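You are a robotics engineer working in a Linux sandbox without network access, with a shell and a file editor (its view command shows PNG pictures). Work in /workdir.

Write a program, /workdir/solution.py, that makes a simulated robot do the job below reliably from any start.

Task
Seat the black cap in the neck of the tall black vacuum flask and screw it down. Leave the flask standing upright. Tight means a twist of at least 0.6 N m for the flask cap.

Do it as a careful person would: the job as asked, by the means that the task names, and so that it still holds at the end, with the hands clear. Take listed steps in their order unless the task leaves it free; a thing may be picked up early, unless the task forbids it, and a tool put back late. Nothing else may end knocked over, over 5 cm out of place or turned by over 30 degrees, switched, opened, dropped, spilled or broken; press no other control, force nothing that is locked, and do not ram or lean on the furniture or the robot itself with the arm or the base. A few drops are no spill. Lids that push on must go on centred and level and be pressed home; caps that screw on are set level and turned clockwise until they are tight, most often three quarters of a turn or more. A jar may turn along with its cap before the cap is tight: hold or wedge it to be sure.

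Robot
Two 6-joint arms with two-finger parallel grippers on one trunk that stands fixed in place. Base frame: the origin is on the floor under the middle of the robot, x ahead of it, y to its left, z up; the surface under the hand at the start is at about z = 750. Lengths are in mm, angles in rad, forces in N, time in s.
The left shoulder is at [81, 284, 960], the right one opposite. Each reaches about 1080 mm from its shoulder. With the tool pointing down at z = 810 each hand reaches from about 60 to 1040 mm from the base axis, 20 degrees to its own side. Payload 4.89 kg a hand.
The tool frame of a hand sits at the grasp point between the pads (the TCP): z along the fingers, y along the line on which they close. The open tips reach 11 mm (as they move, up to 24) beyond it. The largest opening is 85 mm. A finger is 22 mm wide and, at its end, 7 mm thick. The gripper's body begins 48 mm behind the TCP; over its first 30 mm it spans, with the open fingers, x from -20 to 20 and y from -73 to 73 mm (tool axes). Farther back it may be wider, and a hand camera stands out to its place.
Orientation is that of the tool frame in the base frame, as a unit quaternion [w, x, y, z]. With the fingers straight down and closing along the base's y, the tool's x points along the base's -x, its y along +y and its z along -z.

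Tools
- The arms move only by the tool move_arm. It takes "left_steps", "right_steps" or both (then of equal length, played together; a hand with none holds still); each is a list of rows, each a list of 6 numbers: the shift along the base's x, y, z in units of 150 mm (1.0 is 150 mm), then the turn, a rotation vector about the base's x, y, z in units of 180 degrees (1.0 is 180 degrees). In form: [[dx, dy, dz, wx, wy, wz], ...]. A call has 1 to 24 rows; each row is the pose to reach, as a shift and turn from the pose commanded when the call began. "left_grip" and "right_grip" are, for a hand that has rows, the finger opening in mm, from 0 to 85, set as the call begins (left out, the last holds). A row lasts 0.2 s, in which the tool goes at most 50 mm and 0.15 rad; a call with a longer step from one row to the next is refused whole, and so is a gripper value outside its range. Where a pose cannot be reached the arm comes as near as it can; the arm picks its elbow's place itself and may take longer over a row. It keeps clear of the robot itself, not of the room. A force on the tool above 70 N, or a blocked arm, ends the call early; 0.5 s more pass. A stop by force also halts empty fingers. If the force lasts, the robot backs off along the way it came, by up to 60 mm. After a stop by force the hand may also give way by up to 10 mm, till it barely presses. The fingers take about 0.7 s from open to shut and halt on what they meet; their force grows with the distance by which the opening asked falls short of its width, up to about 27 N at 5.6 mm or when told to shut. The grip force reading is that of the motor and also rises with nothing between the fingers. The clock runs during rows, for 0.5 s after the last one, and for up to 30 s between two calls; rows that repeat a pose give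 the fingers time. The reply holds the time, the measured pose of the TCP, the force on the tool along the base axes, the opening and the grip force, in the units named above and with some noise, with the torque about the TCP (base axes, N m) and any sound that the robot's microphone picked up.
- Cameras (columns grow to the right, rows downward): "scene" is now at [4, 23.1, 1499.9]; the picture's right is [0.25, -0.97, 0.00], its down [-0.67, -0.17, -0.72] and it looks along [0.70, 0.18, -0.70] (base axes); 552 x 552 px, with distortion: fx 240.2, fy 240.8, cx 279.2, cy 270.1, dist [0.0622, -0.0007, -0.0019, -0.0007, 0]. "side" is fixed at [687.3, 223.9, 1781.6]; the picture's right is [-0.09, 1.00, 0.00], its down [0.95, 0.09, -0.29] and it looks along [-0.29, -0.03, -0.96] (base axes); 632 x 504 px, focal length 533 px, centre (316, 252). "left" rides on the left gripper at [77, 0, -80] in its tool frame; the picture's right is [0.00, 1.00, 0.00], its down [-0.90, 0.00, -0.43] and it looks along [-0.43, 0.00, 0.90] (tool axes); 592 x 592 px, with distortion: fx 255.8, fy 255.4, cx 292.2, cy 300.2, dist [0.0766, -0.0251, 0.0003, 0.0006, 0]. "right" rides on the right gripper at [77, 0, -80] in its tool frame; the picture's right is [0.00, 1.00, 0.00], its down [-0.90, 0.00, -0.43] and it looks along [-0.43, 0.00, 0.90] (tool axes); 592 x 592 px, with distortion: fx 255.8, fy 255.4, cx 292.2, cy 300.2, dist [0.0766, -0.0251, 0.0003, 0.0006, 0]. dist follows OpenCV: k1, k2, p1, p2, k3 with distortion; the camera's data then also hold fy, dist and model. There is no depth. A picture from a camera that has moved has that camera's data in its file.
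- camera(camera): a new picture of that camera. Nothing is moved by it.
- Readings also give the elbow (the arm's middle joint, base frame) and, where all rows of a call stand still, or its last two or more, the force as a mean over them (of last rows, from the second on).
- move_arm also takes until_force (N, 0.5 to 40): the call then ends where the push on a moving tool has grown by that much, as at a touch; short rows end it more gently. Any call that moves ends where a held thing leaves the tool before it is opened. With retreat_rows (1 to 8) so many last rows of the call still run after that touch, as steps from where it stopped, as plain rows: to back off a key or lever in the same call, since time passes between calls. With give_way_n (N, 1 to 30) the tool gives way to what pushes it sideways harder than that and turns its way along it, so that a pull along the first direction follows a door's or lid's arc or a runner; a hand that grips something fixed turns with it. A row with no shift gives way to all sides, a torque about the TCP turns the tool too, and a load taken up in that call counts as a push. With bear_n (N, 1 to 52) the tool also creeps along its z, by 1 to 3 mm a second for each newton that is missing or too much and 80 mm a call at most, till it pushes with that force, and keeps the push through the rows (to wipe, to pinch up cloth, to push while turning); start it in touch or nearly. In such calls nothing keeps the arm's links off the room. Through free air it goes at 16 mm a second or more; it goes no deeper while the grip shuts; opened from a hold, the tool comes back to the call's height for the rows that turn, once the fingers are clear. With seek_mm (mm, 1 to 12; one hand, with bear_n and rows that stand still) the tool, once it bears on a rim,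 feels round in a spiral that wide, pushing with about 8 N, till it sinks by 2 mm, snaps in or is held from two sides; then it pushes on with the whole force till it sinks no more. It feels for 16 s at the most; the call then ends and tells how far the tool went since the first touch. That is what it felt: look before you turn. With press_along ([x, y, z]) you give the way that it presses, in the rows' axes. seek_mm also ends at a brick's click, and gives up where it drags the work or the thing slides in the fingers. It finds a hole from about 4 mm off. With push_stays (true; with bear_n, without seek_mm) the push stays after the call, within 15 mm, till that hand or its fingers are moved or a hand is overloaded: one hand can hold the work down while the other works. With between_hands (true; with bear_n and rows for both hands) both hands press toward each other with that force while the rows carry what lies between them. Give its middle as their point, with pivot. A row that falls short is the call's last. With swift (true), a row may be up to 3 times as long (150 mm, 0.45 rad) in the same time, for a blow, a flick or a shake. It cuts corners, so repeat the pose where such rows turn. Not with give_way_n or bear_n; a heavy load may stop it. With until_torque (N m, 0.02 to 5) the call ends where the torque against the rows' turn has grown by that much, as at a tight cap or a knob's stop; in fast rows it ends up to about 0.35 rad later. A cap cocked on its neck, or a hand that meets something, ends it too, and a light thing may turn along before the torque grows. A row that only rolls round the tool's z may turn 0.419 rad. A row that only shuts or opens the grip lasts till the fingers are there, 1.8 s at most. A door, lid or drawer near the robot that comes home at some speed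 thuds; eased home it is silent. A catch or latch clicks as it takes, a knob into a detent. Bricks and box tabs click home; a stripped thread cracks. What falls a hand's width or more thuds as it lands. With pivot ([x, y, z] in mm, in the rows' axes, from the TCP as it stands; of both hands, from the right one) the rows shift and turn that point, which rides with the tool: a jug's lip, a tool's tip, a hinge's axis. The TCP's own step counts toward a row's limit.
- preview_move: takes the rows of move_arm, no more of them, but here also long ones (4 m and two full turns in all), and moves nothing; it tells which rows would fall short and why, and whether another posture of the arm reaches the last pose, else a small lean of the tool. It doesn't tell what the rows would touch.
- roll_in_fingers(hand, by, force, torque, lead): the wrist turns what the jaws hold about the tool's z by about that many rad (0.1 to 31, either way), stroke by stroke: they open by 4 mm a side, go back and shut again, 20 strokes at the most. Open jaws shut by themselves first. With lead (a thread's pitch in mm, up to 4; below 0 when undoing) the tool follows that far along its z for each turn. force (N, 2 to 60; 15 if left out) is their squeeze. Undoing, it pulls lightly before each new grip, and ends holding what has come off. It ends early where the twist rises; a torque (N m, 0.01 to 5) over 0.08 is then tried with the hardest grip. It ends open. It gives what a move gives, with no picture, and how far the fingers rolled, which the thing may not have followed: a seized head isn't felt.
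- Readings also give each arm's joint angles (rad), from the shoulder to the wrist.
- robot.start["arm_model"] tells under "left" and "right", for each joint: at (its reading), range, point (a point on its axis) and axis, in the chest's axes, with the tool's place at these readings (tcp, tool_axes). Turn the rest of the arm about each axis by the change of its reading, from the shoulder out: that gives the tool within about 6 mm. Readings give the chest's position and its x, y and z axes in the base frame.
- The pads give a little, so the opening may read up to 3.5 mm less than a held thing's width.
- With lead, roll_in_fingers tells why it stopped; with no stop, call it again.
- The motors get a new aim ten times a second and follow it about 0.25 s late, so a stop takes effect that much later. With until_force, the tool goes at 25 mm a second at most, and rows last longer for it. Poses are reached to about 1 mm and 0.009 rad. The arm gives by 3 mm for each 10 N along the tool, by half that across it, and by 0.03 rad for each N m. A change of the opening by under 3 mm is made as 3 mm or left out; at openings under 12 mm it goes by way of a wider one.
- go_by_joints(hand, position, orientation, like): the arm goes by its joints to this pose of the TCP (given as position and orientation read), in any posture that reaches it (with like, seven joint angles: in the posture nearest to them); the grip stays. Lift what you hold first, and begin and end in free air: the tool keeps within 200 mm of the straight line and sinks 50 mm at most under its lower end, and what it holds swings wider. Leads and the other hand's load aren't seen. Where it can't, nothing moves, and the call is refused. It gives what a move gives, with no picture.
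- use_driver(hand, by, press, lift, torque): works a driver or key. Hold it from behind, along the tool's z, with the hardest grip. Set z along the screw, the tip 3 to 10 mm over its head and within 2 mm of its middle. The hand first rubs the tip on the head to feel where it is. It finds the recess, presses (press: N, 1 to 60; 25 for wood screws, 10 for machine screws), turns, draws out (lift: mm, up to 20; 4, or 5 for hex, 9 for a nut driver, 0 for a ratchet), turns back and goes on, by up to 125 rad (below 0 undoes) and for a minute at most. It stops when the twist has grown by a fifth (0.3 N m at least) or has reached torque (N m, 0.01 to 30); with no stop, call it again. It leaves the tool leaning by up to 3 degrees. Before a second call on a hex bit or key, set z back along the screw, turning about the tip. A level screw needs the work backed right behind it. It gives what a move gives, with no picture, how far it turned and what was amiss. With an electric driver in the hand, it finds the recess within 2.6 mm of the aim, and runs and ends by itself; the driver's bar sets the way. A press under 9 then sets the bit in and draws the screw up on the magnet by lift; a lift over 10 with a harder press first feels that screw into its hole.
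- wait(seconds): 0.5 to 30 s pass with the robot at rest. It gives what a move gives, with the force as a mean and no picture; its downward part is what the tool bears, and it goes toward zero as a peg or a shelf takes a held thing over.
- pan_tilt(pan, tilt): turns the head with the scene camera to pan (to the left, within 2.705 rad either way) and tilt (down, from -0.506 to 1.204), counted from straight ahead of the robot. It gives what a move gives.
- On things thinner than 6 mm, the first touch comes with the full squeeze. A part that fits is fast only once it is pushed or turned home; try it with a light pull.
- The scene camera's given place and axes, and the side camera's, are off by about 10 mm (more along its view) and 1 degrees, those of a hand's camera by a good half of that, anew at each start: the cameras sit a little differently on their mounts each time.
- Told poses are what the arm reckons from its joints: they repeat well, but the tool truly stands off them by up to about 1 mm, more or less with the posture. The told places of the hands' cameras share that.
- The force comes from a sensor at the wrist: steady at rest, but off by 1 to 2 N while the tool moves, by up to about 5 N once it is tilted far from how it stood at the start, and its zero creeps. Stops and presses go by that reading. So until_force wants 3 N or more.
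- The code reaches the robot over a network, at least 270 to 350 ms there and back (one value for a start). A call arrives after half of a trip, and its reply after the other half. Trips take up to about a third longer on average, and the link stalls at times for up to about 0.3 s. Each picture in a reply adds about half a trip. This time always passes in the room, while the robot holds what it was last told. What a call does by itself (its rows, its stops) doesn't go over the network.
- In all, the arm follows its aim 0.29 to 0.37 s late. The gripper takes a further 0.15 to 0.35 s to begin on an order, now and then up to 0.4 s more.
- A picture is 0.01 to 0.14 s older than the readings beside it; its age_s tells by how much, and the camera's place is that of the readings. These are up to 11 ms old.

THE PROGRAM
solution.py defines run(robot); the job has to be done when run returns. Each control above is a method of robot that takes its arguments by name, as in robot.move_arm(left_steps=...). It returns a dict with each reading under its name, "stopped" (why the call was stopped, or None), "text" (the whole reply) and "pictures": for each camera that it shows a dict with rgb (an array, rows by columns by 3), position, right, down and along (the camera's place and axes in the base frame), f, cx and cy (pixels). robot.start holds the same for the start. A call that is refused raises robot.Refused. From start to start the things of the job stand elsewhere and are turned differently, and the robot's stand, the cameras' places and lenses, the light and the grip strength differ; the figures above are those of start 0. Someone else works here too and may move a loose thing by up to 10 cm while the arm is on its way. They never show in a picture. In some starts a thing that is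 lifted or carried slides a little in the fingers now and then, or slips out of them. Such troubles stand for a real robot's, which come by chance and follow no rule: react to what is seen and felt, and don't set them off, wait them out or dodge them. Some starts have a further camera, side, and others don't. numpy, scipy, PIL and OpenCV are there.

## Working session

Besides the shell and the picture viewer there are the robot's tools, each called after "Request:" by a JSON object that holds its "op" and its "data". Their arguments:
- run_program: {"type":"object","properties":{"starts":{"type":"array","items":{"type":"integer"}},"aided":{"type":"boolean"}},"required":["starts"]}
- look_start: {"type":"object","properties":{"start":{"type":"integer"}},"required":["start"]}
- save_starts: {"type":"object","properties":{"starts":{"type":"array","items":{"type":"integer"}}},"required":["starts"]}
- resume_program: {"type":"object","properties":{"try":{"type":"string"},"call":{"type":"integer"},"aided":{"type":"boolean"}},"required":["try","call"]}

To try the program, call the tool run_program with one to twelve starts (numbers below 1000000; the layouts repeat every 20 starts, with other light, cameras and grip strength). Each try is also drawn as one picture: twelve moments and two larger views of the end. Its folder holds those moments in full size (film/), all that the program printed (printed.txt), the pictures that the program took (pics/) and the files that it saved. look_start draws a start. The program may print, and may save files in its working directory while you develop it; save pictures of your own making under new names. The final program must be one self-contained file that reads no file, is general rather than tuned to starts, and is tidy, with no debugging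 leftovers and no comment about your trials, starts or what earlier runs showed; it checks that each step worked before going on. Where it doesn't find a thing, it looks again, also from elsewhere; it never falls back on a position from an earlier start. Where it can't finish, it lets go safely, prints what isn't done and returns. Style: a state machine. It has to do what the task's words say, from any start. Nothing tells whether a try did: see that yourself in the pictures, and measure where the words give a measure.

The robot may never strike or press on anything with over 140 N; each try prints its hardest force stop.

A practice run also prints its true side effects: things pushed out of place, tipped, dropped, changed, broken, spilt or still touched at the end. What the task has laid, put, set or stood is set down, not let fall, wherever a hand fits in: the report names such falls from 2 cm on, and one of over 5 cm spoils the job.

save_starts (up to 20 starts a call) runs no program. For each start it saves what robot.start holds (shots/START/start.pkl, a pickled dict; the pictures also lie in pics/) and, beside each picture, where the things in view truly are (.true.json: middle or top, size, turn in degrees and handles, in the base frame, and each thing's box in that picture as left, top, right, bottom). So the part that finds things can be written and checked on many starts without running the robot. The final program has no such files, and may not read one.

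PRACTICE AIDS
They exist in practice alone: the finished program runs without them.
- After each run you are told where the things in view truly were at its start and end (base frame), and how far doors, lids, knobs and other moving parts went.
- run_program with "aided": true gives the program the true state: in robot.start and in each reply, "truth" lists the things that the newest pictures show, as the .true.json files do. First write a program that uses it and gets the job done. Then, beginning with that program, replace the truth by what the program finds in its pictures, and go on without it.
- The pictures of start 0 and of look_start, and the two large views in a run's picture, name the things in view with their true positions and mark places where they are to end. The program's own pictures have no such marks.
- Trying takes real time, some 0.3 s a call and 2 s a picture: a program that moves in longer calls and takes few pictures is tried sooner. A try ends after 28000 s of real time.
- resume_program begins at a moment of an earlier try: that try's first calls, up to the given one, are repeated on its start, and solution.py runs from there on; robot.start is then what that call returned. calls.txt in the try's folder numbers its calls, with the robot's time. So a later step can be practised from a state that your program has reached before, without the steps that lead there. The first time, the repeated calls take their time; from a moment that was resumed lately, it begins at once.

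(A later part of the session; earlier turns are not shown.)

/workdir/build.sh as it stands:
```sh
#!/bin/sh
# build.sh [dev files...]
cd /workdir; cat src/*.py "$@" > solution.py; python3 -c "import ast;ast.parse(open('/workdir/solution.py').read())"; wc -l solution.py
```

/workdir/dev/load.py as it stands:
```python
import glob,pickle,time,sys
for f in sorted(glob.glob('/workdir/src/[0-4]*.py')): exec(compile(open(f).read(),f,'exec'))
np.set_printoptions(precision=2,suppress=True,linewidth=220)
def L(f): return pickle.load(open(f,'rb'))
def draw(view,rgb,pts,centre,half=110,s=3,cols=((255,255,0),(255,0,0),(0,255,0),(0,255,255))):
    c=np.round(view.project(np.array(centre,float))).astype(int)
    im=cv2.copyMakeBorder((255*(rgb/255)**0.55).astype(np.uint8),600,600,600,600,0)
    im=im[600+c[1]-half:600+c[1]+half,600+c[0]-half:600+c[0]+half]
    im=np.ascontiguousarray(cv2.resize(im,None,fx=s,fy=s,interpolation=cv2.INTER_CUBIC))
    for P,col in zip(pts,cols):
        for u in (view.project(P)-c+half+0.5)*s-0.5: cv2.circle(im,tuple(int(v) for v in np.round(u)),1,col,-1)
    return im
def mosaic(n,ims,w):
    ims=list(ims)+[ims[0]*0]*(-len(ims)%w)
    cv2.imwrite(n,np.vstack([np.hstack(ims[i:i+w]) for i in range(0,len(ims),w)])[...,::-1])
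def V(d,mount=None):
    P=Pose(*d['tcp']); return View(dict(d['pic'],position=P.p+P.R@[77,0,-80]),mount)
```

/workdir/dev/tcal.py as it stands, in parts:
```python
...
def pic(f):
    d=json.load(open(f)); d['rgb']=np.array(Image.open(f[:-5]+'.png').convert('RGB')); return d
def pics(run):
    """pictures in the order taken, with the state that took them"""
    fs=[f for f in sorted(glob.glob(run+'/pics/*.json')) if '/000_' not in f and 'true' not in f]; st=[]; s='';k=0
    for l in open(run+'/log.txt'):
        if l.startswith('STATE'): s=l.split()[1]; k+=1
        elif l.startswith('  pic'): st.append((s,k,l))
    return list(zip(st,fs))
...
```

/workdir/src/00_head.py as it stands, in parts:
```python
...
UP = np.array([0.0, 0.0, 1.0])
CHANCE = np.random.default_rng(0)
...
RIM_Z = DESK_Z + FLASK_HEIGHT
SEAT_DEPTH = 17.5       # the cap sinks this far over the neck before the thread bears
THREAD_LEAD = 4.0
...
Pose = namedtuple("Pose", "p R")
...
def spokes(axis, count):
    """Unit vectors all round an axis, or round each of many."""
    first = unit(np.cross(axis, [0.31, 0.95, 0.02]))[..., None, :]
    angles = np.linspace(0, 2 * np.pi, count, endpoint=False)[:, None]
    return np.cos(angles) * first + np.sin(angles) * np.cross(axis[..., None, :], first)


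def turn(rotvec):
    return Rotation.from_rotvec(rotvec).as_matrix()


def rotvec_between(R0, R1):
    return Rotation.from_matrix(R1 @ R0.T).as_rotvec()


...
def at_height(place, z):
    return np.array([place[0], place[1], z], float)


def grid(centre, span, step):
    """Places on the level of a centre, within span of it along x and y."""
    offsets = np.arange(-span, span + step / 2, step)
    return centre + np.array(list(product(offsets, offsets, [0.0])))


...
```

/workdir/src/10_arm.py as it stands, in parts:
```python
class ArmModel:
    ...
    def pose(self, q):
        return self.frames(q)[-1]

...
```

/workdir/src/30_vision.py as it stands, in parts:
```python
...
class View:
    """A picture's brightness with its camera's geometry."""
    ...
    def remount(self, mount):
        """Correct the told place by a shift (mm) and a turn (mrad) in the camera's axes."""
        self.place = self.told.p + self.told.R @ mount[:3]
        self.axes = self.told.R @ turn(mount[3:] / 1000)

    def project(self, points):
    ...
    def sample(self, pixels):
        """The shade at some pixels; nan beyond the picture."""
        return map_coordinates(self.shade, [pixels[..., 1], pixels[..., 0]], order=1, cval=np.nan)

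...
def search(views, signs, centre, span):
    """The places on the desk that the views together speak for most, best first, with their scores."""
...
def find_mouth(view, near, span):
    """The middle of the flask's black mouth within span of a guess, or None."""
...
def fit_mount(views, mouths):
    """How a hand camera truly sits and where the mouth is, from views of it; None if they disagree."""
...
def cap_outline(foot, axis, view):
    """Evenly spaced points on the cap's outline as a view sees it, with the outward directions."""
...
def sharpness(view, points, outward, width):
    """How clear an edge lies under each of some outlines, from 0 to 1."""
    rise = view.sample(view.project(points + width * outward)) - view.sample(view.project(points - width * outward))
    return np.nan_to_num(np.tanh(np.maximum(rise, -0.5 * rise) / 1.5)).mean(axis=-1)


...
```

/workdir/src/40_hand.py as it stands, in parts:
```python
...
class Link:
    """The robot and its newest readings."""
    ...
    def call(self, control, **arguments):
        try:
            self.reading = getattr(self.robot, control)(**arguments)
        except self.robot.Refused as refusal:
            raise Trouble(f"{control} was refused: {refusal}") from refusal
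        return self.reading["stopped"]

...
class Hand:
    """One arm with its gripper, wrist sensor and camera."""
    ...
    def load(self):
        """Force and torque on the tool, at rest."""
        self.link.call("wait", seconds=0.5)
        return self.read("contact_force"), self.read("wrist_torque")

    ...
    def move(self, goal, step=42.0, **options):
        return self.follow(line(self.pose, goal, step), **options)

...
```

```bash
cd /workdir && ls runs | tail -20; ls runs/027* | head; cat dev/harness.py dev/opt.py dev/drop.py; cat dev/tcal.py; cat dev/ed.py
```

```text
025_start111
025_start112
025_start113
025_start114
025_start116
025_start117
025_start118
025_start119
025_start121
025_start123
026_start140
026_start142
026_start147
026_start151
027_start141
027_start143
027_start151
027_start155
027_start157
027_start159
runs/027_start141:
02_survey_scene.pkl
03_survey_side.pkl
04_survey_left.pkl
05_survey_right.pkl
100_inspect_left.pkl
101_grasp_left.pkl
102_grasp_left.pkl
103_grasp_left.pkl
104_survey_scene.pkl


# ======== development harness
import pickle,sys,time
np.set_printoptions(precision=2,suppress=True,linewidth=220)
_run=run; TRUTH={}; LOG=[None]; JOB=[None]; STATE=['']; NPIC=[0]; SAVE=set()
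def log(*a): print(*a,file=LOG[0],flush=True)
def note(r):
    for t in r.get('truth',[]): TRUTH[t['name']]=t
def tstr():
    return ' '.join(f"{k[:2] if k[0]=='v' else 'cap'} {TRUTH[k]['centre']} y{TRUTH[k]['yaw']} t{TRUTH[k]['tilt']}" for k in('vacuum flask','flask cap') if k in TRUTH)
def _call(self,control,_o=Link.call,**a):
    st=_o(self,control,**a); r=self.reading; note(r)
    hs=[h for h in('left','right') if h+'_steps' in a] or ([JOB[0].turner.name] if JOB[0].turner else [])
    log(f"  {r['time_s']:6.1f} {control[:4]}",*[f"{h[0]} n{len(a.get(h+'_steps',[]))} {r[h+'_position']} w{r[h+'_grip_width']} g{r[h+'_grip_force']} F{r[h+'_contact_force']} T{r[h+'_wrist_torque']}" for h in hs],'STOP '+st[:60] if st else '')
    return st
Link.call=_call
def _picture(self,name):
    r=self.robot.camera(camera=name); note(r); j=JOB[0]
    if j and STATE[0] in SAVE:
        h={h.name:h for h in j.hands}.get(name)
        pickle.dump({'pic':r['pictures'][name],'truth':dict(TRUTH),'tcp':h and tuple(h.pose),'width':h and h.width,'mount':h and h.mount,'flask':j.flask,'leads':j.leads,'camera_at':h and h.camera_at,'balls':np.vstack([x.balls for x in j.hands])},open(f'{NPIC[0]:02d}_{STATE[0]}_{name}.pkl','wb'))
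    log('  pic',NPIC[0],name,tstr()); NPIC[0]+=1
    return r['pictures'][name]
Link.picture=_picture
def _init(self,robot,_o=Job.__init__): note(robot.start); _o(self,robot); JOB[0]=self
Job.__init__=_init
SEQ=[]
def traced(f):
    def g(self):
        STATE[0]=f.__name__; SEQ.append(f.__name__[:4]); t=time.process_time(); log('STATE',f.__name__,tstr())
        try: return f(self)
        except Trouble as e: log('TROUBLE',e); raise
        finally: log(f'  cpu {time.process_time()-t:.1f} flask',self.flask,'cap',self.cap and np.array([*self.cap[:2],*np.degrees(self.cap[2:])]),'leads',[tuple(int(c) for c in l[:2]) for l in self.leads],'off',self.cap_offset,'lean',self.lean,self.turner and self.turner.name,self.stance and np.degrees(self.stance),'turned',np.degrees(self.turned).round())
    g.__name__=f.__name__; return g
for n in 'survey sweep pinpoint assign_hands calibrate inspect transfer grasp aim seat hold screw unscrew release check recover retake give_up'.split():
    if hasattr(Job,n): setattr(Job,n,traced(getattr(Job,n)))
def run(robot):
    LOG[0]=open('log.txt','w'); _run(robot)
    print(' '.join(SEQ),JOB[0].link.reading['time_s'],tstr())
SAVE.update(['aim','grasp','check','inspect'])
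# ======== dev: drop the cap on purpose, several times, to practise finding and righting it
SAVE.update(['inspect','survey','sweep','transfer','grasp'])
MAX_VISITS=25
DROPS=[3]; RNG=[None]
def _grasp(self,_o=Job.grasp):
    nxt=_o(self); t=self.turner
    if RNG[0] is None: RNG[0]=np.random.default_rng(int(self.link.reading['time_s']*1000))
    r=RNG[0]
    if DROPS[0]==0: print('END'); return nxt
    DROPS[0]-=1
    for _ in range(50):
        p=at_height(self.home,DESK_Z+r.uniform(120,330))+[r.uniform(-60,60),r.uniform(-120,60),0]
        pose=Pose(p,tool_axes(r.uniform(-3,3),r.choice([-1,1])*r.uniform(0.7,1.5)))
        if norm((p-self.flask)[:2])>130 and self.room.plus(flask_balls(self.flask)).least_clearance(t.model,[pose,Pose(at_height(p,TRAVEL_Z),pose.R)])>25: break
    else: raise Trouble('no drop pose')
    self.travel(t,Pose(at_height(p,TRAVEL_Z),pose.R),[pose]); t.move(pose); t.grip(OPEN)
    self.link.call('wait',seconds=2); self.link.picture('scene'); print('dropped',tstr()[-45:])
    return self.recover
_grasp.__name__='grasp'; Job.grasp=_grasp
import sys,json,re
sys.path.insert(0,'/workdir/dev')
from load import *
from PIL import Image
def pic(f):
    d=json.load(open(f)); d['rgb']=np.array(Image.open(f[:-5]+'.png').convert('RGB')); return d
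def pics(run):
    """pictures in the order taken, with the state that took them"""
    fs=[f for f in sorted(glob.glob(run+'/pics/*.json')) if '/000_' not in f and 'true' not in f]; st=[]; s='';k=0
    for l in open(run+'/log.txt'):
        if l.startswith('STATE'): s=l.split()[1]; k+=1
        elif l.startswith('  pic'): st.append((s,k,l))
    return list(zip(st,fs))
if __name__=='__main__':
  ims=[]
  for run in sys.argv[1:]:
    P=pics(run)
    for k in sorted({k for (s,k,l),f in P if s=='calibrate'}):
        sel=[(l,f) for (s,kk,l),f in P if kk==k]
        fl=at_height(eval(re.search(r'va (\[.*?\])',sel[0][0]).group(1)),RIM_Z)
        ds=[pic(f) for l,f in sel]; vs=[View(d) for d in ds]; ms=[find_mouth(v,fl,25) for v in vs]
        ok=[(v,m) for v,m in zip(vs,ms) if m is not None]
        g=fit_mount.__globals__; o=g['fit_outline']; out=[]
        g['fit_outline']=lambda *a,**k:(out.append(o(*a,**k)),out[-1])[1]
        r=fit_mount(*zip(*ok)); g['fit_outline']=o
        print(run[-12:],''.join('.' if m is None else 'x' for m in ms),out[0][1],out[0][0][:6].round(1),(out[0][0][6:]-fl[:2]).round(1),flush=True)
        if r is None: ims+=[draw(v,d['rgb'],[mouth_outline(out[0][0][6:])[0]],fl,60,2) for v,d in zip(vs,ds)]
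  if ims: mosaic('/tmp/m.png',ims,4)
def sub(f,a,b,n=1):
    s=open(f).read(); assert a in s,(f,a); open(f,'w').write(s.replace(a,b,n))
def between(f,a,b,new):
    s=open(f).read(); i=s.index(a); j=s.index(b,i) if b else len(s); open(f,'w').write(s[:i]+new+s[j:])
H,A,P,V,D,J=['/workdir/src/'+n+'.py' for n in('00_head','10_arm','20_plan','30_vision','40_hand','50_job')]
```

```bash
cd /workdir && cat dev/load.py; ls runs/02[4-7]*/*check*.pkl; ./build.sh
```

```text
import glob,pickle,time,sys
for f in sorted(glob.glob('/workdir/src/[0-4]*.py')): exec(compile(open(f).read(),f,'exec'))
np.set_printoptions(precision=2,suppress=True,linewidth=220)
def L(f): return pickle.load(open(f,'rb'))
def draw(view,rgb,pts,centre,half=110,s=3,cols=((255,255,0),(255,0,0),(0,255,0),(0,255,255))):
    c=np.round(view.project(np.array(centre,float))).astype(int)
    im=cv2.copyMakeBorder((255*(rgb/255)**0.55).astype(np.uint8),600,600,600,600,0)
    im=im[600+c[1]-half:600+c[1]+half,600+c[0]-half:600+c[0]+half]
    im=np.ascontiguousarray(cv2.resize(im,None,fx=s,fy=s,interpolation=cv2.INTER_CUBIC))
    for P,col in zip(pts,cols):
        for u in (view.project(P)-c+half+0.5)*s-0.5: cv2.circle(im,tuple(int(v) for v in np.round(u)),1,col,-1)
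    return im
def mosaic(n,ims,w):
    ims=list(ims)+[ims[0]*0]*(-len(ims)%w)
    cv2.imwrite(n,np.vstack([np.hstack(ims[i:i+w]) for i in range(0,len(ims),w)])[...,::-1])
def V(d,mount=None):
    P=Pose(*d['tcp']); return View(dict(d['pic'],position=P.p+P.R@[77,0,-80]),mount)
runs/024_start109/22_check_left.pkl
runs/024_start109/23_check_left.pkl
runs/024_start124/22_check_right.pkl
runs/024_start124/23_check_right.pkl
runs/024_start135/22_check_left.pkl
runs/024_start135/23_check_left.pkl
runs/025_start108/40_check_right.pkl
runs/025_start108/41_check_right.pkl
runs/025_start110/22_check_left.pkl
runs/025_start110/23_check_left.pkl
runs/025_start111/22_check_right.pkl
runs/025_start111/23_check_right.pkl
runs/025_start112/22_check_left.pkl
runs/025_start112/23_check_left.pkl
runs/025_start113/22_check_right.pkl
runs/025_start113/23_check_right.pkl
runs/025_start114/22_check_right.pkl
runs/025_start114/23_check_right.pkl
runs/025_start116/22_check_right.pkl
runs/025_start116/23_check_right.pkl
runs/025_start117/22_check_right.pkl
runs/025_start117/23_check_right.pkl
runs/025_start118/22_check_left.pkl
runs/025_start118/23_check_left.pkl
runs/025_start119/22_check_left.pkl
runs/025_start119/23_check_left.pkl
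runs/025_start123/22_check_left.pkl
runs/025_start123/23_check_left.pkl
1335 solution.py
```

```bash
cd /workdir && cat > dev/tcheck.py <<'E'
import sys,re
sys.path.insert(0,'/workdir/dev')
from tcal import *
ims=[]
for run in sys.argv[1:]:
    P=pics(run)
    mount={}
    for k in sorted({k for (s,k,l),f in P if s=='calibrate'}):
        sel=[(l,f) for (s,kk,l),f in P if kk==k]
        fl=at_height(eval(re.search(r'va (\[.*?\])',sel[0][0]).group(1)),RIM_Z)
        vs=[View(pic(f)) for l,f in sel]; ms=[find_mouth(v,fl,25) for v in vs]
        ok=[(v,m) for v,m in zip(vs,ms) if m is not None]
        r=fit_mount(*zip(*ok))
        if r: mount[sel[0][0].split()[2]]=r[0]
        neg=[]
        for v in vs:
            if r: v.remount(r[0])
            points, outward = cap_outline(fl - (SEAT_DEPTH + THREAD_LEAD) * UP, UP, v)
            neg.append(sharpness(v, points + grid(np.zeros(3), 8, 1)[:, None], outward, 1.2).max())
    out=[]
    for (s,k,l),f in P:
        if s!='check': continue
        fl=at_height(eval(re.search(r'va (\[.*?\])',l).group(1)),RIM_Z)
        d=pic(f); v=View(d,mount.get(l.split()[2]))
        points, outward = cap_outline(fl - (SEAT_DEPTH + THREAD_LEAD) * UP, UP, v)
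        c=sharpness(v, points + grid(np.zeros(3), 8, 1)[:, None], outward, 1.2).max()
        out.append((round(float(c),2),find_mouth(v,fl,10) is None))
        ims.append(draw(v,d['rgb'],[points[::3]],fl,70,2))
    print(run[-12:],out,'neg',np.round(neg,2),flush=True)
mosaic('/tmp/m.png',ims,6)
E
python3 dev/tcheck.py runs/026_* runs/027_start141 runs/027_start151 runs/027_start157
```

```text
026_start140 [] neg [0.58 0.48 0.41 0.96 0.95 0.56 0.35 0.94]
026_start142 [] neg [0.54 0.44 0.36 0.97 0.94 0.62 0.32 0.97]
026_start147 [] neg [0.55 0.5  0.45 0.9  0.92 0.64 0.42 0.97]
026_start151 [] neg [0.53 0.5  0.45 0.83 0.9  0.69 0.42 0.92]
027_start141 [(0.58, True), (0.65, True), (0.53, True)] neg [0.55 0.51 0.44 0.99 0.97 0.87 0.41 0.97]
027_start151 [(0.47, True), (0.57, True), (0.56, True)] neg [0.52 0.49 0.45 0.82 0.88 0.67 0.43 0.92]
027_start157 [(0.39, True), (0.31, True), (0.35, True)] neg [0.3  0.27 0.29 0.6  0.54 0.26 0.24 0.27]
```

View /tmp/m.png

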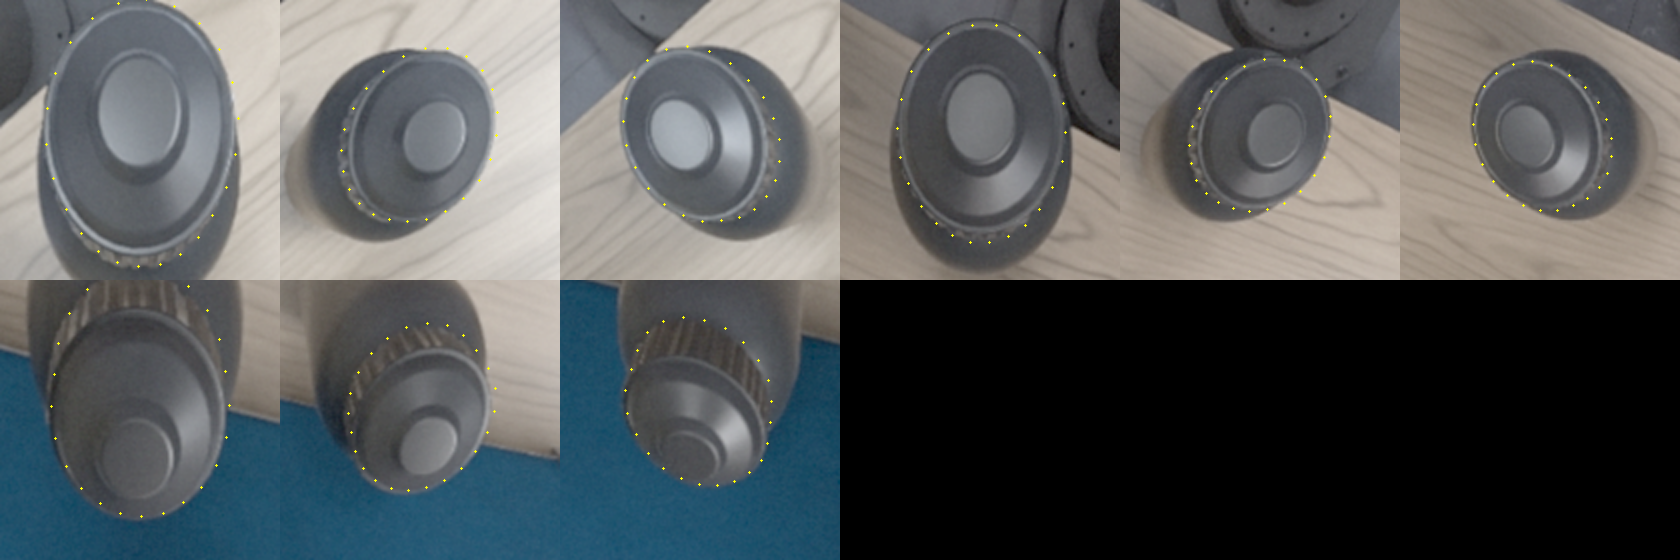

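```bash
cd /workdir && cat > /tmp/t.py <<'E'
import sys,re
sys.path.insert(0,'/workdir/dev')
from tcal import *
def score(v,fl):
    points, outward = cap_outline(fl - (SEAT_DEPTH + THREAD_LEAD) * UP, UP, v)
    return sharpness(v, points + grid(np.zeros(3), 8, 1)[:, None], outward, 1.5).max()
for run in sorted(glob.glob('runs/02[4-7]*')):
    try: P=pics(run)
    except Exception as e: continue
    pos=[];neg=[]
    for (s,k,l),f in P:
        if s!='check': continue
        fl=at_height(eval(re.search(r'va (\[.*?\])',l).group(1)),RIM_Z)
        v=View(pic(f)); pos.append(score(v,fl)); neg.append([score(v,fl+110*d) for d in spokes(UP,6)])
    if pos: print(run[-12:],np.round(pos,2),round(np.mean(pos),2),np.round(np.mean(neg,axis=0),2),np.round(np.max(neg),2),flush=True)
E
python3 /tmp/t.py
```

```text
024_start109 [0.61 0.68] 0.65 [0.1  0.18 0.12 0.13 0.12 0.09] 0.22
024_start124 [0.5  0.66] 0.58 [0.09 0.06 0.13 0.11 0.09 0.16] 0.17
024_start135 [0.64 0.66] 0.65 [0.1  0.15 0.13 0.13 0.09 0.07] 0.24
025_start108 [0.46 0.27] 0.36 [0.13 0.14 0.11 0.25 0.2  0.11] 0.25
025_start110 [0.62 0.6 ] 0.61 [0.16 0.15 0.13 0.09 0.15 0.11] 0.19
025_start111 [0.59 0.57] 0.58 [0.13 0.26 0.11 0.14 0.11 0.22] 0.34
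025_start112 [0.34 0.38] 0.36 [0.13 0.14 0.1  0.03 0.04 0.16] 0.2
025_start113 [0.37 0.3 ] 0.33 [0.12 0.15 0.06 0.12 0.03 0.1 ] 0.18
025_start114 [0.64 0.59] 0.62 [0.13 0.2  0.28 0.14 0.1  0.09] 0.32
025_start116 [0.37 0.39] 0.38 [0.15 0.16 0.12 0.05 0.1  0.11] 0.18
025_start117 [0.25 0.26] 0.26 [0.12 0.17 0.08 0.25 0.21 0.15] 0.25
025_start118 [0.59 0.56] 0.57 [0.22 0.16 0.18 0.15 0.13 0.11] 0.23
025_start119 [0.63 0.62] 0.62 [0.19 0.16 0.18 0.13 0.1  0.11] 0.23
025_start123 [0.61 0.59] 0.6 [0.2  0.2  0.13 0.09 0.11 0.11] 0.23
027_start141 [0.62 0.65 0.57] 0.61 [0.1  0.21 0.13 0.12 0.1  0.1 ] 0.23
027_start151 [0.46 0.5  0.54] 0.5 [0.07 0.07 0.15 0.12 0.1  0.2 ] 0.23
027_start157 [0.39 0.34 0.4 ] 0.38 [0.04 0.05 0.09 0.24 0.08 0.18] 0.26
```

```bash
cd /workdir && cat > /tmp/t.py <<'E'
import sys,re
sys.path.insert(0,'/workdir/dev')
from tcal import *
def score(v,fl):
    points, outward = cap_outline(fl - (SEAT_DEPTH + THREAD_LEAD) * UP, UP, v)
    P=points + grid(np.zeros(3), 8, 1)[:, None]
    out=[]
    for width in (1.2,2.5):
        rise=v.sample(v.project(P+width*outward))-v.sample(v.project(P-width*outward))
        s=np.nan_to_num(np.tanh(np.maximum(rise,-0.5*rise)/1.5))
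        out.append(s.mean(axis=1).max())
        out.append(np.sort(s,axis=1)[:,-28:].mean(axis=1).max())
    out.append(search([v],flask_signs,fl,16)[0][0])
    return out
R=[]
for run in sorted(glob.glob('runs/02[4-7]*')):
    try: P=pics(run)
    except Exception as e: continue
    pos=[];neg=[]
    for (s,k,l),f in P:
        if s!='check': continue
        fl=at_height(eval(re.search(r'va (\[.*?\])',l).group(1)),RIM_Z)
        v=View(pic(f)); pos.append(score(v,fl)); neg.append([score(v,fl+130*d) for d in spokes(UP,6)])
    if pos: print(run[-12:],np.mean(pos,axis=0).round(2),np.mean(neg,axis=0).max(axis=0).round(2),flush=True)
E
python3 /tmp/t.py
```

```text
024_start109 [0.61 0.97 0.7  1.   0.  ] [0.17 0.4  0.24 0.53 0.02]
024_start124 [0.55 0.9  0.62 0.96 0.  ] [0.15 0.31 0.21 0.44 0.06]
024_start135 [0.62 0.98 0.68 1.   0.  ] [0.12 0.27 0.18 0.37 0.  ]
025_start108 [0.33 0.64 0.42 0.77 0.27] [0.22 0.5  0.3  0.69 0.  ]
025_start110 [0.58 0.96 0.65 1.   0.25] [0.14 0.28 0.21 0.45 0.02]
025_start111 [0.55 0.97 0.64 0.99 0.3 ] [0.21 0.43 0.29 0.58 0.  ]
025_start112 [0.32 0.61 0.43 0.75 0.47] [0.11 0.23 0.17 0.33 0.  ]
025_start113 [0.29 0.57 0.43 0.77 0.63] [0.2  0.49 0.28 0.69 0.  ]
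025_start114 [0.59 0.98 0.66 1.   0.27] [0.21 0.47 0.28 0.61 0.  ]
025_start116 [0.34 0.7  0.48 0.88 0.61] [0.15 0.29 0.18 0.35 0.01]
025_start117 [0.22 0.41 0.34 0.6  0.42] [0.2  0.49 0.28 0.66 0.  ]
025_start118 [0.54 0.98 0.65 1.   0.3 ] [0.21 0.46 0.26 0.55 0.07]
025_start119 [0.59 0.98 0.67 1.   0.64] [0.17 0.38 0.22 0.48 0.  ]
025_start123 [0.58 0.97 0.68 1.   0.28] [0.18 0.37 0.25 0.53 0.02]
027_start141 [0.59 0.93 0.66 0.98 0.  ] [0.12 0.25 0.19 0.39 0.01]
027_start151 [0.46 0.85 0.59 0.94 0.  ] [0.15 0.33 0.22 0.47 0.09]
027_start157 [0.34 0.6  0.43 0.74 0.25] [0.2  0.49 0.29 0.69 0.  ]
```

```bash
cd /workdir && grep -n -m1 -A45 "STATE calibrate" runs/027_start141/log.txt | cut -c1-200; python3 - <<'E'
import sys,re
sys.path.insert(0,'/workdir/dev')
from tcal import *
P=pics('runs/027_start141')
for (s,k,l),f in P[:24]:
    d=json.load(open(f)); print(s,k,f[-22:],d['position'],d.get('age_s'),d['along'])
E
```

```text
13:STATE calibrate va [439.0, 17.0, 897.0] y-32.0 t0
14-    11.5 move r n6 [419.8, -259.6, 1280.5] w85.2 g0.1 F[-0.9, 0.6, -0.8] T[-0.1, -0.12, -0.04] 
15-    13.1 move l n3 [488.5, -15.0, 1214.6] w85.2 g0.1 F[0.4, 0.4, 0.2] T[-0.06, 0.05, 0.0] 
16-  pic 7 left va [439.0, 17.0, 897.0] y-32.0 t0
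17-    15.8 move l n5 [442.2, -68.8, 1165.6] w85.2 g0.1 F[0.7, -0.4, 0.2] T[0.05, 0.09, 0.0] 
18-  pic 8 left va [439.0, 17.0, 897.0] y-32.0 t0
19-    18.6 move l n6 [518.4, 48.7, 1164.6] w85.2 g0.1 F[0.6, -0.1, 0.1] T[-0.01, 0.07, 0.01] 
20-  pic 9 left va [439.0, 17.0, 897.0] y-32.0 t0 cap [550.0, 170.0, 773.0] y90.0 t0
21-    22.7 move l n12 [469.8, 52.0, 1120.2] w85.2 g0.2 F[0.3, 0.1, 0.3] T[-0.03, 0.03, 0.01] 
22-  pic 10 left va [439.0, 17.0, 897.0] y-32.0 t0 cap [550.0, 170.0, 773.0] y90.0 t0
23-    28.8 move l n22 [420.4, -26.4, 1120.3] w85.2 g0.1 F[0.5, -0.3, -0.1] T[0.03, 0.08, 0.0] 
24-  pic 11 left va [439.0, 17.0, 897.0] y-32.0 t0 cap [550.0, 170.0, 773.0] y90.0 t0
25-    32.8 move l n12 [530.0, -42.2, 1135.3] w85.2 g0.1 F[-0.4, -1.1, 0.3] T[0.15, -0.06, 0.01] 
26-  pic 12 left va [439.0, 17.0, 897.0] y-32.0 t0 cap [550.0, 170.0, 773.0] y90.0 t0
27-    35.6 move l n6 [421.2, 27.9, 1124.4] w85.2 g0.1 F[0.7, -0.6, 0.1] T[0.09, 0.08, 0.01] 
28-  pic 13 left va [439.0, 17.0, 897.0] y-32.0 t0 cap [550.0, 170.0, 773.0] y90.0 t0
29-    38.1 move l n4 [471.5, -4.0, 1119.5] w85.2 g0.0 F[-0.4, -0.1, 0.0] T[0.0, -0.06, 0.0] 
30-  pic 14 left va [439.0, 17.0, 897.0] y-32.0 t0 cap [550.0, 170.0, 773.0] y90.0 t0
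31-TROUBLE the pictures of the mouth do not agree
32-  cpu 2.5 flask [ 429.72   22.64 1045.  ] cap None leads [(536, 170)] off None lean None left None turned 0.0
33-STATE recover va [439.0, 17.0, 897.0] y-32.0 t0 cap [550.0, 170.0, 773.0] y90.0 t0
34-    41.4 move l n1 [471.9, -4.1, 1119.9] w85.2 g0.1 F[0.1, -1.0, 0.0] T[0.13, 0.02, 0.0] 
35-    45.2 wait l n0 [471.9, -4.1, 1119.9] w85.2 g0.0 F[0.1, -0.8, 0.0] T[0.12, 0.01, 0.0] 
36-  cpu 0.0 flask [ 429.72   22.64 1045.  ] cap None leads [(536, 170)] off None lean None left None turned 0.0
37-STATE survey va [439.0, 17.0, 897.0] y-32.0 t0 cap [550.0, 170.0, 773.0] y90.0 t0
38-  pic 15 scene va [439.0, 17.0, 897.0] y-32.0 t0 cap [550.0, 170.0, 773.0] y90.0 t0
39-  pic 16 side va [439.0, 17.0, 897.0] y-32.0 t0 cap [550.0, 170.0, 773.0] y90.0 t0
40-  pic 17 left va [439.0, 17.0, 897.0] y-32.0 t0 cap [550.0, 170.0, 773.0] y90.0 t0
41-  pic 18 right va [439.0, 17.0, 897.0] y-32.0 t0 cap [550.0, 170.0, 773.0] y90.0 t0
42-  cpu 1.5 flask [ 440.   26. 1045.] cap None leads [(536, 162)] off None lean None left None turned 0.0
43-STATE pinpoint va [439.0, 17.0, 897.0] y-32.0 t0 cap [550.0, 170.0, 773.0] y90.0 t0
44-    51.1 move l n6 [499.2, -11.1, 1235.1] w85.2 g0.1 F[0.2, 0.1, -0.2] T[-0.03, 0.02, -0.01] 
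45-  pic 19 left va [439.0, 17.0, 897.0] y-32.0 t0 cap [550.0, 170.0, 773.0] y90.0 t0
46-  cpu 0.5 flask [ 429.65   22.47 1045.  ] cap None leads [(536, 162)] off None lean None left None turned 0.0
47-STATE calibrate va [439.0, 17.0, 897.0] y-32.0 t0 cap [550.0, 170.0, 773.0] y90.0 t0
48-    53.6 move l n3 [488.2, -15.5, 1214.8] w85.2 g0.0 F[-0.4, -0.2, 0.8] T[0.03, -0.06, 0.03] 
49-  pic 20 left va [439.0, 17.0, 897.0] y-32.0 t0 cap [550.0, 170.0, 773.0] y90.0 t0
50-    56.3 move l n5 [442.4, -69.0, 1165.1] w85.2 g0.0 F[0.8, -0.1, 0.6] T[0.03, 0.12, 0.01] 
51-  pic 21 left va [439.0, 17.0, 897.0] y-32.0 t0 cap [550.0, 170.0, 773.0] y90.0 t0
52-    59.2 move l n6 [518.1, 49.2, 1165.0] w85.2 g0.1 F[0.0, -1.1, -0.1] T[0.14, -0.02, 0.01] 
53-  pic 22 left va [439.0, 17.0, 897.0] y-32.0 t0 cap [550.0, 170.0, 773.0] y90.0 t0
54-    63.2 move l n12 [470.4, 51.3, 1120.7] w85.2 g0.0 F[0.3, -0.5, -0.1] T[0.07, 0.05, 0.01] 
55-  pic 23 left va [439.0, 17.0, 897.0] y-32.0 t0 cap [550.0, 170.0, 773.0] y90.0 t0
56-    69.4 move l n22 [419.4, -26.5, 1119.9] w85.2 g0.2 F[0.8, -0.2, 0.5] T[0.03, 0.13, 0.02] 
57-  pic 24 left va [439.0, 17.0, 897.0] y-32.0 t0 cap [550.0, 170.0, 773.0] y90.0 t0
58-    73.4 move l n12 [530.4, -42.2, 1134.6] w85.2 g0.1 F[-0.2, 0.0, 0.0] T[-0.02, -0.03, 0.01] 
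 0 141/pics/001_left.json [419.3, 258.1, 1317.2] 0.031 [0.4296, -0.0007, -0.903]
 0 41/pics/002_right.json [292.3, -115.7, 1323.4] 0.015 [0.4297, -0.0003, -0.9029]
survey 1 41/pics/003_scene.json [-8.2, -0.8, 1480.1] 0.017 [0.5408, -0.0054, -0.8411]
survey 1 141/pics/004_side.json [546.5, -17.8, 1783.6] 0.069 [-0.2844, 0.0949, -0.954]
survey 1 141/pics/005_left.json [419.4, 258.1, 1317.2] 0.034 [0.4299, -0.0004, -0.9029]
survey 1 41/pics/006_right.json [292.3, -115.7, 1323.4] 0.014 [0.4297, -0.0003, -0.9029]
pinpoint 2 141/pics/009_left.json [417.4, 20.8, 1314.3] 0.025 [0.3599, -0.2377, -0.9022]
calibrate 3 141/pics/012_left.json [423.7, 25.8, 1294.2] 0.044 [0.3597, -0.2352, -0.903]
calibrate 3 141/pics/015_left.json [376.7, -29.0, 1245.3] 0.033 [0.3603, -0.2288, -0.9044]
calibrate 3 141/pics/018_left.json [453.0, 89.6, 1243.7] 0.02 [0.363, -0.2366, -0.9012]
calibrate 3 141/pics/020_left.json [407.1, 5.7, 1199.2] 0.042 [0.3491, 0.254, -0.9021]
calibrate 3 141/pics/023_left.json [435.2, 47.4, 1200.0] 0.049 [-0.0864, -0.4163, -0.9051]
calibrate 3 141/pics/025_left.json [465.0, -1.6, 1214.7] 0.037 [0.3597, -0.2319, -0.9038]
calibrate 3 141/pics/028_left.json [355.6, 68.8, 1203.5] 0.034 [0.3632, -0.2363, -0.9012]
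calibrate 3 141/pics/030_left.json [406.8, 37.0, 1198.9] 0.033 [0.3632, -0.2367, -0.9011]
survey 5 41/pics/034_scene.json [-8.2, -0.8, 1480.1] 0.025 [0.5408, -0.0054, -0.8411]
survey 5 141/pics/035_side.json [546.5, -17.8, 1783.6] 0.055 [-0.2844, 0.0949, -0.954]
survey 5 141/pics/036_left.json [406.5, 37.0, 1199.1] 0.02 [0.3633, -0.2368, -0.9011]
survey 5 41/pics/037_right.json [341.9, -259.3, 1359.1] 0.03 [0.4302, 0.0001, -0.9027]
pinpoint 6 141/pics/040_left.json [433.6, 28.6, 1314.3] 0.042 [0.3622, -0.231, -0.9031]
calibrate 7 141/pics/042_left.json [423.4, 24.4, 1294.6] 0.021 [0.3604, -0.2265, -0.9049]
calibrate 7 141/pics/045_left.json [377.7, -28.0, 1244.6] 0.021 [0.358, -0.2373, -0.9031]
calibrate 7 141/pics/047_left.json [452.7, 89.7, 1244.0] 0.018 [0.3643, -0.2336, -0.9016]
calibrate 7 141/pics/050_left.json [407.5, 4.8, 1199.7] 0.049 [0.3477, 0.2555, -0.9022]
```

```bash
cd /workdir && python3 - <<'E'
import sys,re
sys.path.insert(0,'/workdir/dev')
from tcal import *
P=pics('runs/027_start141')
sel=[f for (s,k,l),f in P if k==3]
tcp=[[488.5, -15.0, 1214.6],[442.2, -68.8, 1165.6],[518.4, 48.7, 1164.6],[469.8, 52.0, 1120.2],[420.4, -26.4, 1120.3],[530.0, -42.2, 1135.3],[421.2, 27.9, 1124.4],[471.5, -4.0, 1119.5]]
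fl=np.array([429.72,22.64,1045])
vs=[View(pic(f)) for f in sel]; ms=[find_mouth(v,fl,25) for v in vs]
print(np.array(ms))
for v,t in zip(vs,tcp): print((v.place-t)@v.axes)
g=fit_mount.__globals__; o=g['fit_outline']; out=[]
g['fit_outline']=lambda *a,**k:(out.append(o(*a,**k)),out[-1])[1]
print(fit_mount(vs,ms),out)
E
ls runs/027_start141/pics | head -40
```

```text
[[ 431.     21.64 1045.  ]
 [ 432.27   22.35 1045.  ]
 [ 428.93   20.12 1045.  ]
 [ 431.68   10.35 1045.  ]
 [ 441.4    24.11 1045.  ]
 [ 429.57   23.05 1045.  ]
 [ 432.24   20.1  1045.  ]
 [ 430.78   20.67 1045.  ]]
[  -1.25  -34.93 -104.78]
[  -1.6   -35.28 -104.79]
[  -1.36  -35.24 -104.7 ]
[  -0.66  -36.2  -104.91]
[  -0.39  -34.24 -104.14]
[  -1.17  -35.27 -104.56]
[  -1.41  -35.38 -104.78]
[  -0.88  -34.6  -104.75]
(array([ -0.18,   5.  ,   7.67,  -7.68,   3.81, -10.32]), array([ 438.38,   16.12, 1045.  ])) [(array([ -0.18,   5.  ,   7.67,  -7.68,   3.81, -10.32, 438.38,  16.12]), array([0.93, 1.  , 0.99, 1.  , 1.  , 1.  , 0.93, 1.  ]))]
000_left.json
000_left.png
000_right.json
000_right.png
000_scene.json
000_scene.png
000_side.json
000_side.png
001_left.json
001_left.png
002_right.json
002_right.png
003_scene.json
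003_scene.png
004_side.json
004_side.png
005_left.json
005_left.png
006_right.json
006_right.png
009_left.json
009_left.png
012_left.json
012_left.png
015_left.json
015_left.png
018_left.json
018_left.png
020_left.json
020_left.png
023_left.json
023_left.png
025_left.json
025_left.png
028_left.json
028_left.png
030_left.json
030_left.png
034_scene.json
034_scene.png
```

```bash
cd /workdir && python3 - <<'E'
import sys,re
sys.path.insert(0,'/workdir/dev')
from load import *
for f in sorted(glob.glob('runs/027_start141/*.pkl'),key=lambda f:int(f.split('/')[-1].split('_')[0]))[:60]:
    d=L(f)
    if d['tcp'] is None: continue
    p,R=d['tcp']; pic=d['pic']; A=np.column_stack([pic[a] for a in("right","down","along")])
    rel=R.T@A
    print(f[-24:],p,'yaw',round(np.degrees(np.arctan2(-R[0,1],R[1,1]))),(np.array(pic['position'])-p)@R,(1000*rel[:,2]).round(1),(1000*rel[0,0]).round(1))
E
```

```text
rt141/04_survey_left.pkl [ 497.   259.  1237.9] yaw 0 [ 77.6  -0.9 -79.3] [-429.9   -0.4  902.9] -0.2
t141/05_survey_right.pkl [ 370.3 -116.1 1244.4] yaw 0 [ 78.    0.4 -79. ] [-429.7   -0.3  902.9] -0.3
rt141/17_survey_left.pkl [ 471.9   -4.1 1119.9] yaw -33 [ 76.93  -0.9  -79.5 ] [-430.2   -2.6  902.8] -1.0
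t141/18_survey_right.pkl [ 420.  -259.7 1280.3] yaw 0 [ 78.1   0.4 -78.8] [-430.2    0.1  902.7] 0.1
t141/28_inspect_left.pkl [ 625.6  -18.2 1121.2] yaw -27 [ 76.95  -1.12 -79.57] [-429.8   -0.5  902.9] -0.6
t141/29_inspect_left.pkl [ 356.1  -17.7 1121.4] yaw -41 [ 76.53  -1.03 -79.07] [-431.2   -0.3  902.2] -0.1
t141/30_inspect_left.pkl [ 536.   162.  1120.6] yaw -14 [ 77.22  -1.04 -79.52] [-429.8   -0.4  902.9] -1.5
art141/31_grasp_left.pkl [ 551.   168.9 1120.9] yaw -13 [ 77.11  -1.4  -79.54] [-428.9   -0.9  903.3] -1.1
art141/32_grasp_left.pkl [551.  168.2 905.7] yaw -13 [ 77.21  -0.95 -79.65] [-430.4   -1.2  902.6] 0.4
art141/33_grasp_left.pkl [550.5 170.1 835.8] yaw -13 [ 76.91  -1.01 -79.63] [-429.5   -0.5  903.1] -1.4
rt141/37_survey_left.pkl [ 574.9   70.9 1120.7] yaw -40 [ 77.57  -1.43 -79.63] [-430.2    0.4  902.7] 0.6
t141/38_survey_right.pkl [ 420.  -259.7 1280.3] yaw 0 [ 78.1   0.4 -78.8] [-430.2    0.1  902.7] 0.1
t141/40_inspect_left.pkl [ 438.3  301.6 1120.2] yaw 2 [ 77.86  -1.05 -79.24] [-430.6   -0.6  902.5] -1.1
t141/41_inspect_left.pkl [ 347.3   32.  1121.2] yaw -37 [ 76.63  -1.26 -79.29] [-430.9   -0.6  902.4] 1.0
t141/42_inspect_left.pkl [ 528.8  122.7 1120.9] yaw -19 [ 77.16  -1.29 -79.52] [-430.     0.4  902.8] -0.7
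141/43_transfer_left.pkl [ 538.4  114.8 1122.2] yaw -69 [ 76.18  -0.87 -78.97] [-430.4   -0.3  902.6] 0.0
141/44_transfer_left.pkl [539.6 115.  907.4] yaw -69 [ 76.    -1.   -79.33] [-430.5   -0.4  902.5] 0.2
141/45_transfer_left.pkl [538.8 116.1 837.3] yaw -69 [ 76.27  -0.92 -79.1 ] [-430.2   -0.2  902.7] 0.1
rt141/48_survey_left.pkl [ 549.1  159.1 1120.7] yaw -146 [ 75.57   0.4  -79.67] [-430.9   -0.3  902.4] 0.4
t141/49_survey_right.pkl [ 420.  -259.7 1280.3] yaw 0 [ 78.1   0.4 -78.8] [-430.2    0.1  902.7] 0.1
t141/51_inspect_left.pkl [ 404.5   72.5 1121.7] yaw -30 [ 76.86  -1.78 -79.26] [-430.6    0.5  902.6] -1.0
t141/52_inspect_left.pkl [ 583.3 -108.4 1120.4] yaw -35 [ 76.97  -1.18 -79.46] [-431.1   -0.   902.3] 0.4
t141/53_inspect_left.pkl [ 584.6  161.9 1121.4] yaw -13 [ 77.14  -0.98 -79.51] [-430.2   -1.9  902.7] -0.3
141/54_transfer_left.pkl [ 585.6  154.  1122.3] yaw -14 [ 77.32  -1.4  -79.44] [-431.1    0.8  902.3] 1.5
141/55_transfer_left.pkl [587.3 153.5 907.7] yaw -14 [ 77.21  -1.19 -79.61] [-429.6    0.7  903. ] 1.3
141/56_transfer_left.pkl [585.8 154.4 836.7] yaw -13 [ 77.46  -1.22 -79.45] [-430.7   -0.8  902.5] -0.4
rt141/59_survey_left.pkl [ 564.5  162.  1121.2] yaw -105 [ 75.91  -0.37 -79.55] [-431.5    0.4  902. ] 0.3
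t141/60_survey_right.pkl [ 420.  -259.7 1280.3] yaw 0 [ 78.1   0.4 -78.8] [-430.2    0.1  902.7] 0.1
t141/62_inspect_left.pkl [ 762.2  376.8 1120.9] yaw 7 [ 77.41  -1.31 -79.34] [-429.3    0.4  903.2] -0.9
t141/63_inspect_left.pkl [ 581.7 -164.7 1121.3] yaw -38 [ 76.48  -1.02 -79.26] [-430.    -0.9  902.8] -1.6
t141/64_inspect_left.pkl [ 672.6  105.9 1121. ] yaw -16 [ 77.15  -1.47 -79.43] [-430.6   -0.4  902.5] 0.3
art141/65_grasp_left.pkl [ 684.7  115.4 1121.2] yaw -5 [ 77.43  -1.28 -79.12] [-430.5    0.3  902.6] 0.1
art141/66_grasp_left.pkl [686.  115.7 905.6] yaw -5 [ 77.66  -0.89 -79.39] [-431.2   -1.3  902.3] -0.7
art141/67_grasp_left.pkl [685.  115.6 836.1] yaw -5 [ 77.43  -1.17 -79.46] [-429.3    0.2  903.1] 0.0
rt141/71_survey_left.pkl [ 507.8  138.2 1120.3] yaw 8 [ 77.92  -1.04 -79.79] [-431.4    1.   902.2] 0.4
t141/72_survey_right.pkl [ 420.  -259.7 1280.3] yaw 0 [ 78.1   0.4 -78.8] [-430.2    0.1  902.7] 0.1
t141/74_inspect_left.pkl [ 675.6  366.  1121.6] yaw 7 [ 77.85  -0.93 -79.66] [-430.2    0.2  902.8] -0.2
t141/75_inspect_left.pkl [ 496.    95.7 1120.7] yaw -22 [ 77.04  -1.11 -79.52] [-429.8    0.   902.8] 0.7
t141/76_inspect_left.pkl [ 856.4  186.1 1120.9] yaw -7 [ 77.56  -1.25 -79.75] [-429.2   -2.1  903.1] -0.9
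141/77_transfer_left.pkl [ 853.6  178.4 1122.1] yaw 2 [ 78.    -0.95 -79.61] [-432.    -1.3  901.8] -1.3
141/78_transfer_left.pkl [852.7 178.6 907.8] yaw 2 [ 77.77  -0.86 -79.32] [-431.7   -1.2  902. ] -0.9
141/79_transfer_left.pkl [851.9 178.8 837.2] yaw 2 [ 77.91  -1.15 -79.58] [-432.    -1.3  901.9] -0.9
t141/80_inspect_left.pkl [ 371.5   78.9 1120.9] yaw -31 [ 76.63  -1.08 -79.49] [-430.7    0.3  902.5] 0.5
t141/81_inspect_left.pkl [ 550.9 -101.2 1120.8] yaw -36 [ 76.52  -1.56 -79.6 ] [-429.4    0.6  903. ] -0.2
t141/82_inspect_left.pkl [ 551.1  168.8 1121.1] yaw -13 [ 77.3   -1.28 -79.35] [-429.     0.6  903.3] -0.9
141/83_transfer_left.pkl [ 555.2  169.  1123.3] yaw -8 [ 77.4   -1.25 -79.39] [-430.9    0.3  902.4] 0.0
```

```bash
cd /workdir && cat runs/022*/printed.txt | cut -c1-600 | head -30; ls runs/022*; ls runs/ | grep -E "^02[0-3]"
```

```text
[ 0.59 -0.    1.39  1.39  1.57  0.59] [ 668.79  -34.61 1054.09]
[0.49 0.5  1.9  3.6  1.9  0.2 ]
dict_keys(['stopped', 'text', 'right hand would fall short', 'pictures'])
right hand would fall short: row 21, 22, 23, 24 (row 21: the arm would meet the robot's body; short by 6.0 mm and 0.017 rad; no clear posture reaches the last pose from here; it does with the tool turned by [0.14, 0.122, 0.175] rad about the base axes)
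[75, 73, 71, 69, 67, 64, 62, 60, 57, 53, 49, 45, 41, 36, 32, 28, 23, 18, 13, 8, 3, -1, -6, -11]
calls.txt
film
film.png
pics
printed.txt
solution.py
020_start104
021_start104
022_start0
023_start108
023_start109
023_start124
023_start135
```

```bash
cd /workdir && cat > dev/probe.py <<'E'
def run(robot):
    np.set_printoptions(precision=2,suppress=True,linewidth=200)
    link=Link(robot); h=Hand(link,'left')
    r=robot.camera(camera='left'); print(r.keys()); print(r['text'][:300])
    p0,R0=h.pose
    for a in (1.2,-1.2,0):
        h.move(Pose(p0+[0,-40*a,0],turn(a*UP)@R0),rest=2)
        P=h.pose; out=[P.p]
        for k in range(3):
            r=robot.camera(camera='left'); out.append(np.array(r['pictures']['left']['position'])-P.R@[77,0,-80])
        for k in range(3):
            link.call('wait',seconds=0.5); out.append(h.pose.p); 
        print(np.array(out).tolist().__repr__() and np.round(out,1).tolist(), np.round(1000*rotvec_between(P.R,h.pose.R),1))
E
./build.sh dev/probe.py
```

```text
1348 solution.py
```

Request:
{"op": "run_program", "data": {"starts": [141], "aided": true}}

```text
start 141: the program ran to its end; ended at 30 s after 23 calls; force stops 0; side effects: none; picture: runs/028_start141/film.png
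truly, at the start (base frame, mm): vacuum flask middle [439.0, 17.0, 897.0], turned -32.0 degrees
truly, at the end (base frame, mm): vacuum flask middle [439.0, 17.0, 897.0], turned -32.0 degrees
dict_keys(['stopped', 'text', 'taken', 'truth', 'pictures'])
taken
[[497.3, 210.8, 1238.2], [496.6, 209.9, 1237.6], [496.6, 209.9, 1237.6], [496.6, 209.9, 1237.6], [497.3, 210.9, 1238.2], [497.3, 210.9, 1238.2], [497.3, 210.9, 1238.2]] [-0.  -0.  -2.8]
[[496.2, 307.2, 1237.7], [495.7, 305.8, 1237.1], [495.7, 305.8, 1237.1], [495.7, 305.8, 1237.1], [496.2, 307.2, 1237.7], [496.2, 307.2, 1237.7], [496.2, 307.2, 1237.7]] [0. 0. 0.]
[[497.6, 259.0, 1238.0], [497.3, 258.0, 1237.2], [497.2, 258.0, 1237.2], [497.3, 258.0, 1237.2], [497.6, 259.0, 1238.0], [497.6, 259.0, 1238.0], [497.6, 259.1, 1238.0]] [-0.  0. -2.]
```

```bash
cd /workdir && python3 - <<'E'
import sys,re
sys.path.insert(0,'/workdir/dev')
from tcal import *
P=pics('runs/027_start141')
sel=[f for (s,k,l),f in P if k==3]
tcp=np.array([[488.5, -15.0, 1214.6],[442.2, -68.8, 1165.6],[518.4, 48.7, 1164.6],[469.8, 52.0, 1120.2],[420.4, -26.4, 1120.3],[530.0, -42.2, 1135.3],[421.2, 27.9, 1124.4],[471.5, -4.0, 1119.5]])
fl=np.array([429.72,22.64,1045])
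g=fit_mount.__globals__; o=g['fit_outline']
for trial in range(8):
    vs=[View(pic(f)) for f in sel]
    c=np.array([-0.9,-35.9,-104.9])
    vs=[View(dict(pic(f),position=t+v.axes@c+CHANCE.normal(size=3)*0.15*(trial>0))) for f,t,v in zip(sel,tcp,vs)]
    ms=[find_mouth(v,fl,25) for v in vs]
    out=[]
    g['fit_outline']=lambda *a,**k:(out.append(o(*a,**k)),out[-1])[1]
    fit_mount(vs,ms); print(out)
    g['fit_outline']=o
E
```

```text
[(array([  0.94,   5.77,   8.01,  -6.74,   1.4 , -10.16, 438.93,  17.11]), array([0.97, 1.  , 1.  , 1.  , 1.  , 1.  , 0.93, 0.51]))]
[(array([  0.83,   5.76,   7.9 ,  -6.52,   2.11,  -9.6 , 438.95,  17.16]), array([0.97, 1.  , 0.99, 1.  , 1.  , 1.  , 0.94, 0.44]))]
[(array([  1.25,   5.39,   8.14,  -8.62,  -0.25, -11.38, 438.93,  17.  ]), array([0.88, 1.  , 1.  , 1.  , 1.  , 1.  , 0.89, 0.33]))]
[(array([  1.12,   6.31,   7.88,  -4.06,   0.71, -11.05, 438.86,  17.16]), array([0.97, 1.  , 0.99, 1.  , 1.  , 1.  , 0.92, 0.64]))]
[(array([  1.15,   6.49,   8.36,  -1.78,   0.29, -10.  , 438.75,  17.15]), array([0.97, 1.  , 0.99, 1.  , 1.  , 0.99, 0.94, 1.  ]))]
[(array([  0.74,   6.15,   8.01,  -5.86,   3.16, -11.59, 438.98,  17.12]), array([0.97, 1.  , 0.99, 1.  , 1.  , 1.  , 0.92, 0.88]))]
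[(array([  1.  ,   6.04,   8.27,  -5.01,   0.74, -10.19, 438.83,  17.09]), array([0.99, 1.  , 0.99, 1.  , 1.  , 0.99, 0.93, 0.58]))]
[(array([  1.68,   5.47,   8.03,  -8.69,  -2.74, -11.38, 439.01,  16.95]), array([0.99, 1.  , 0.99, 1.  , 1.  , 1.  , 0.9 , 0.44]))]
```

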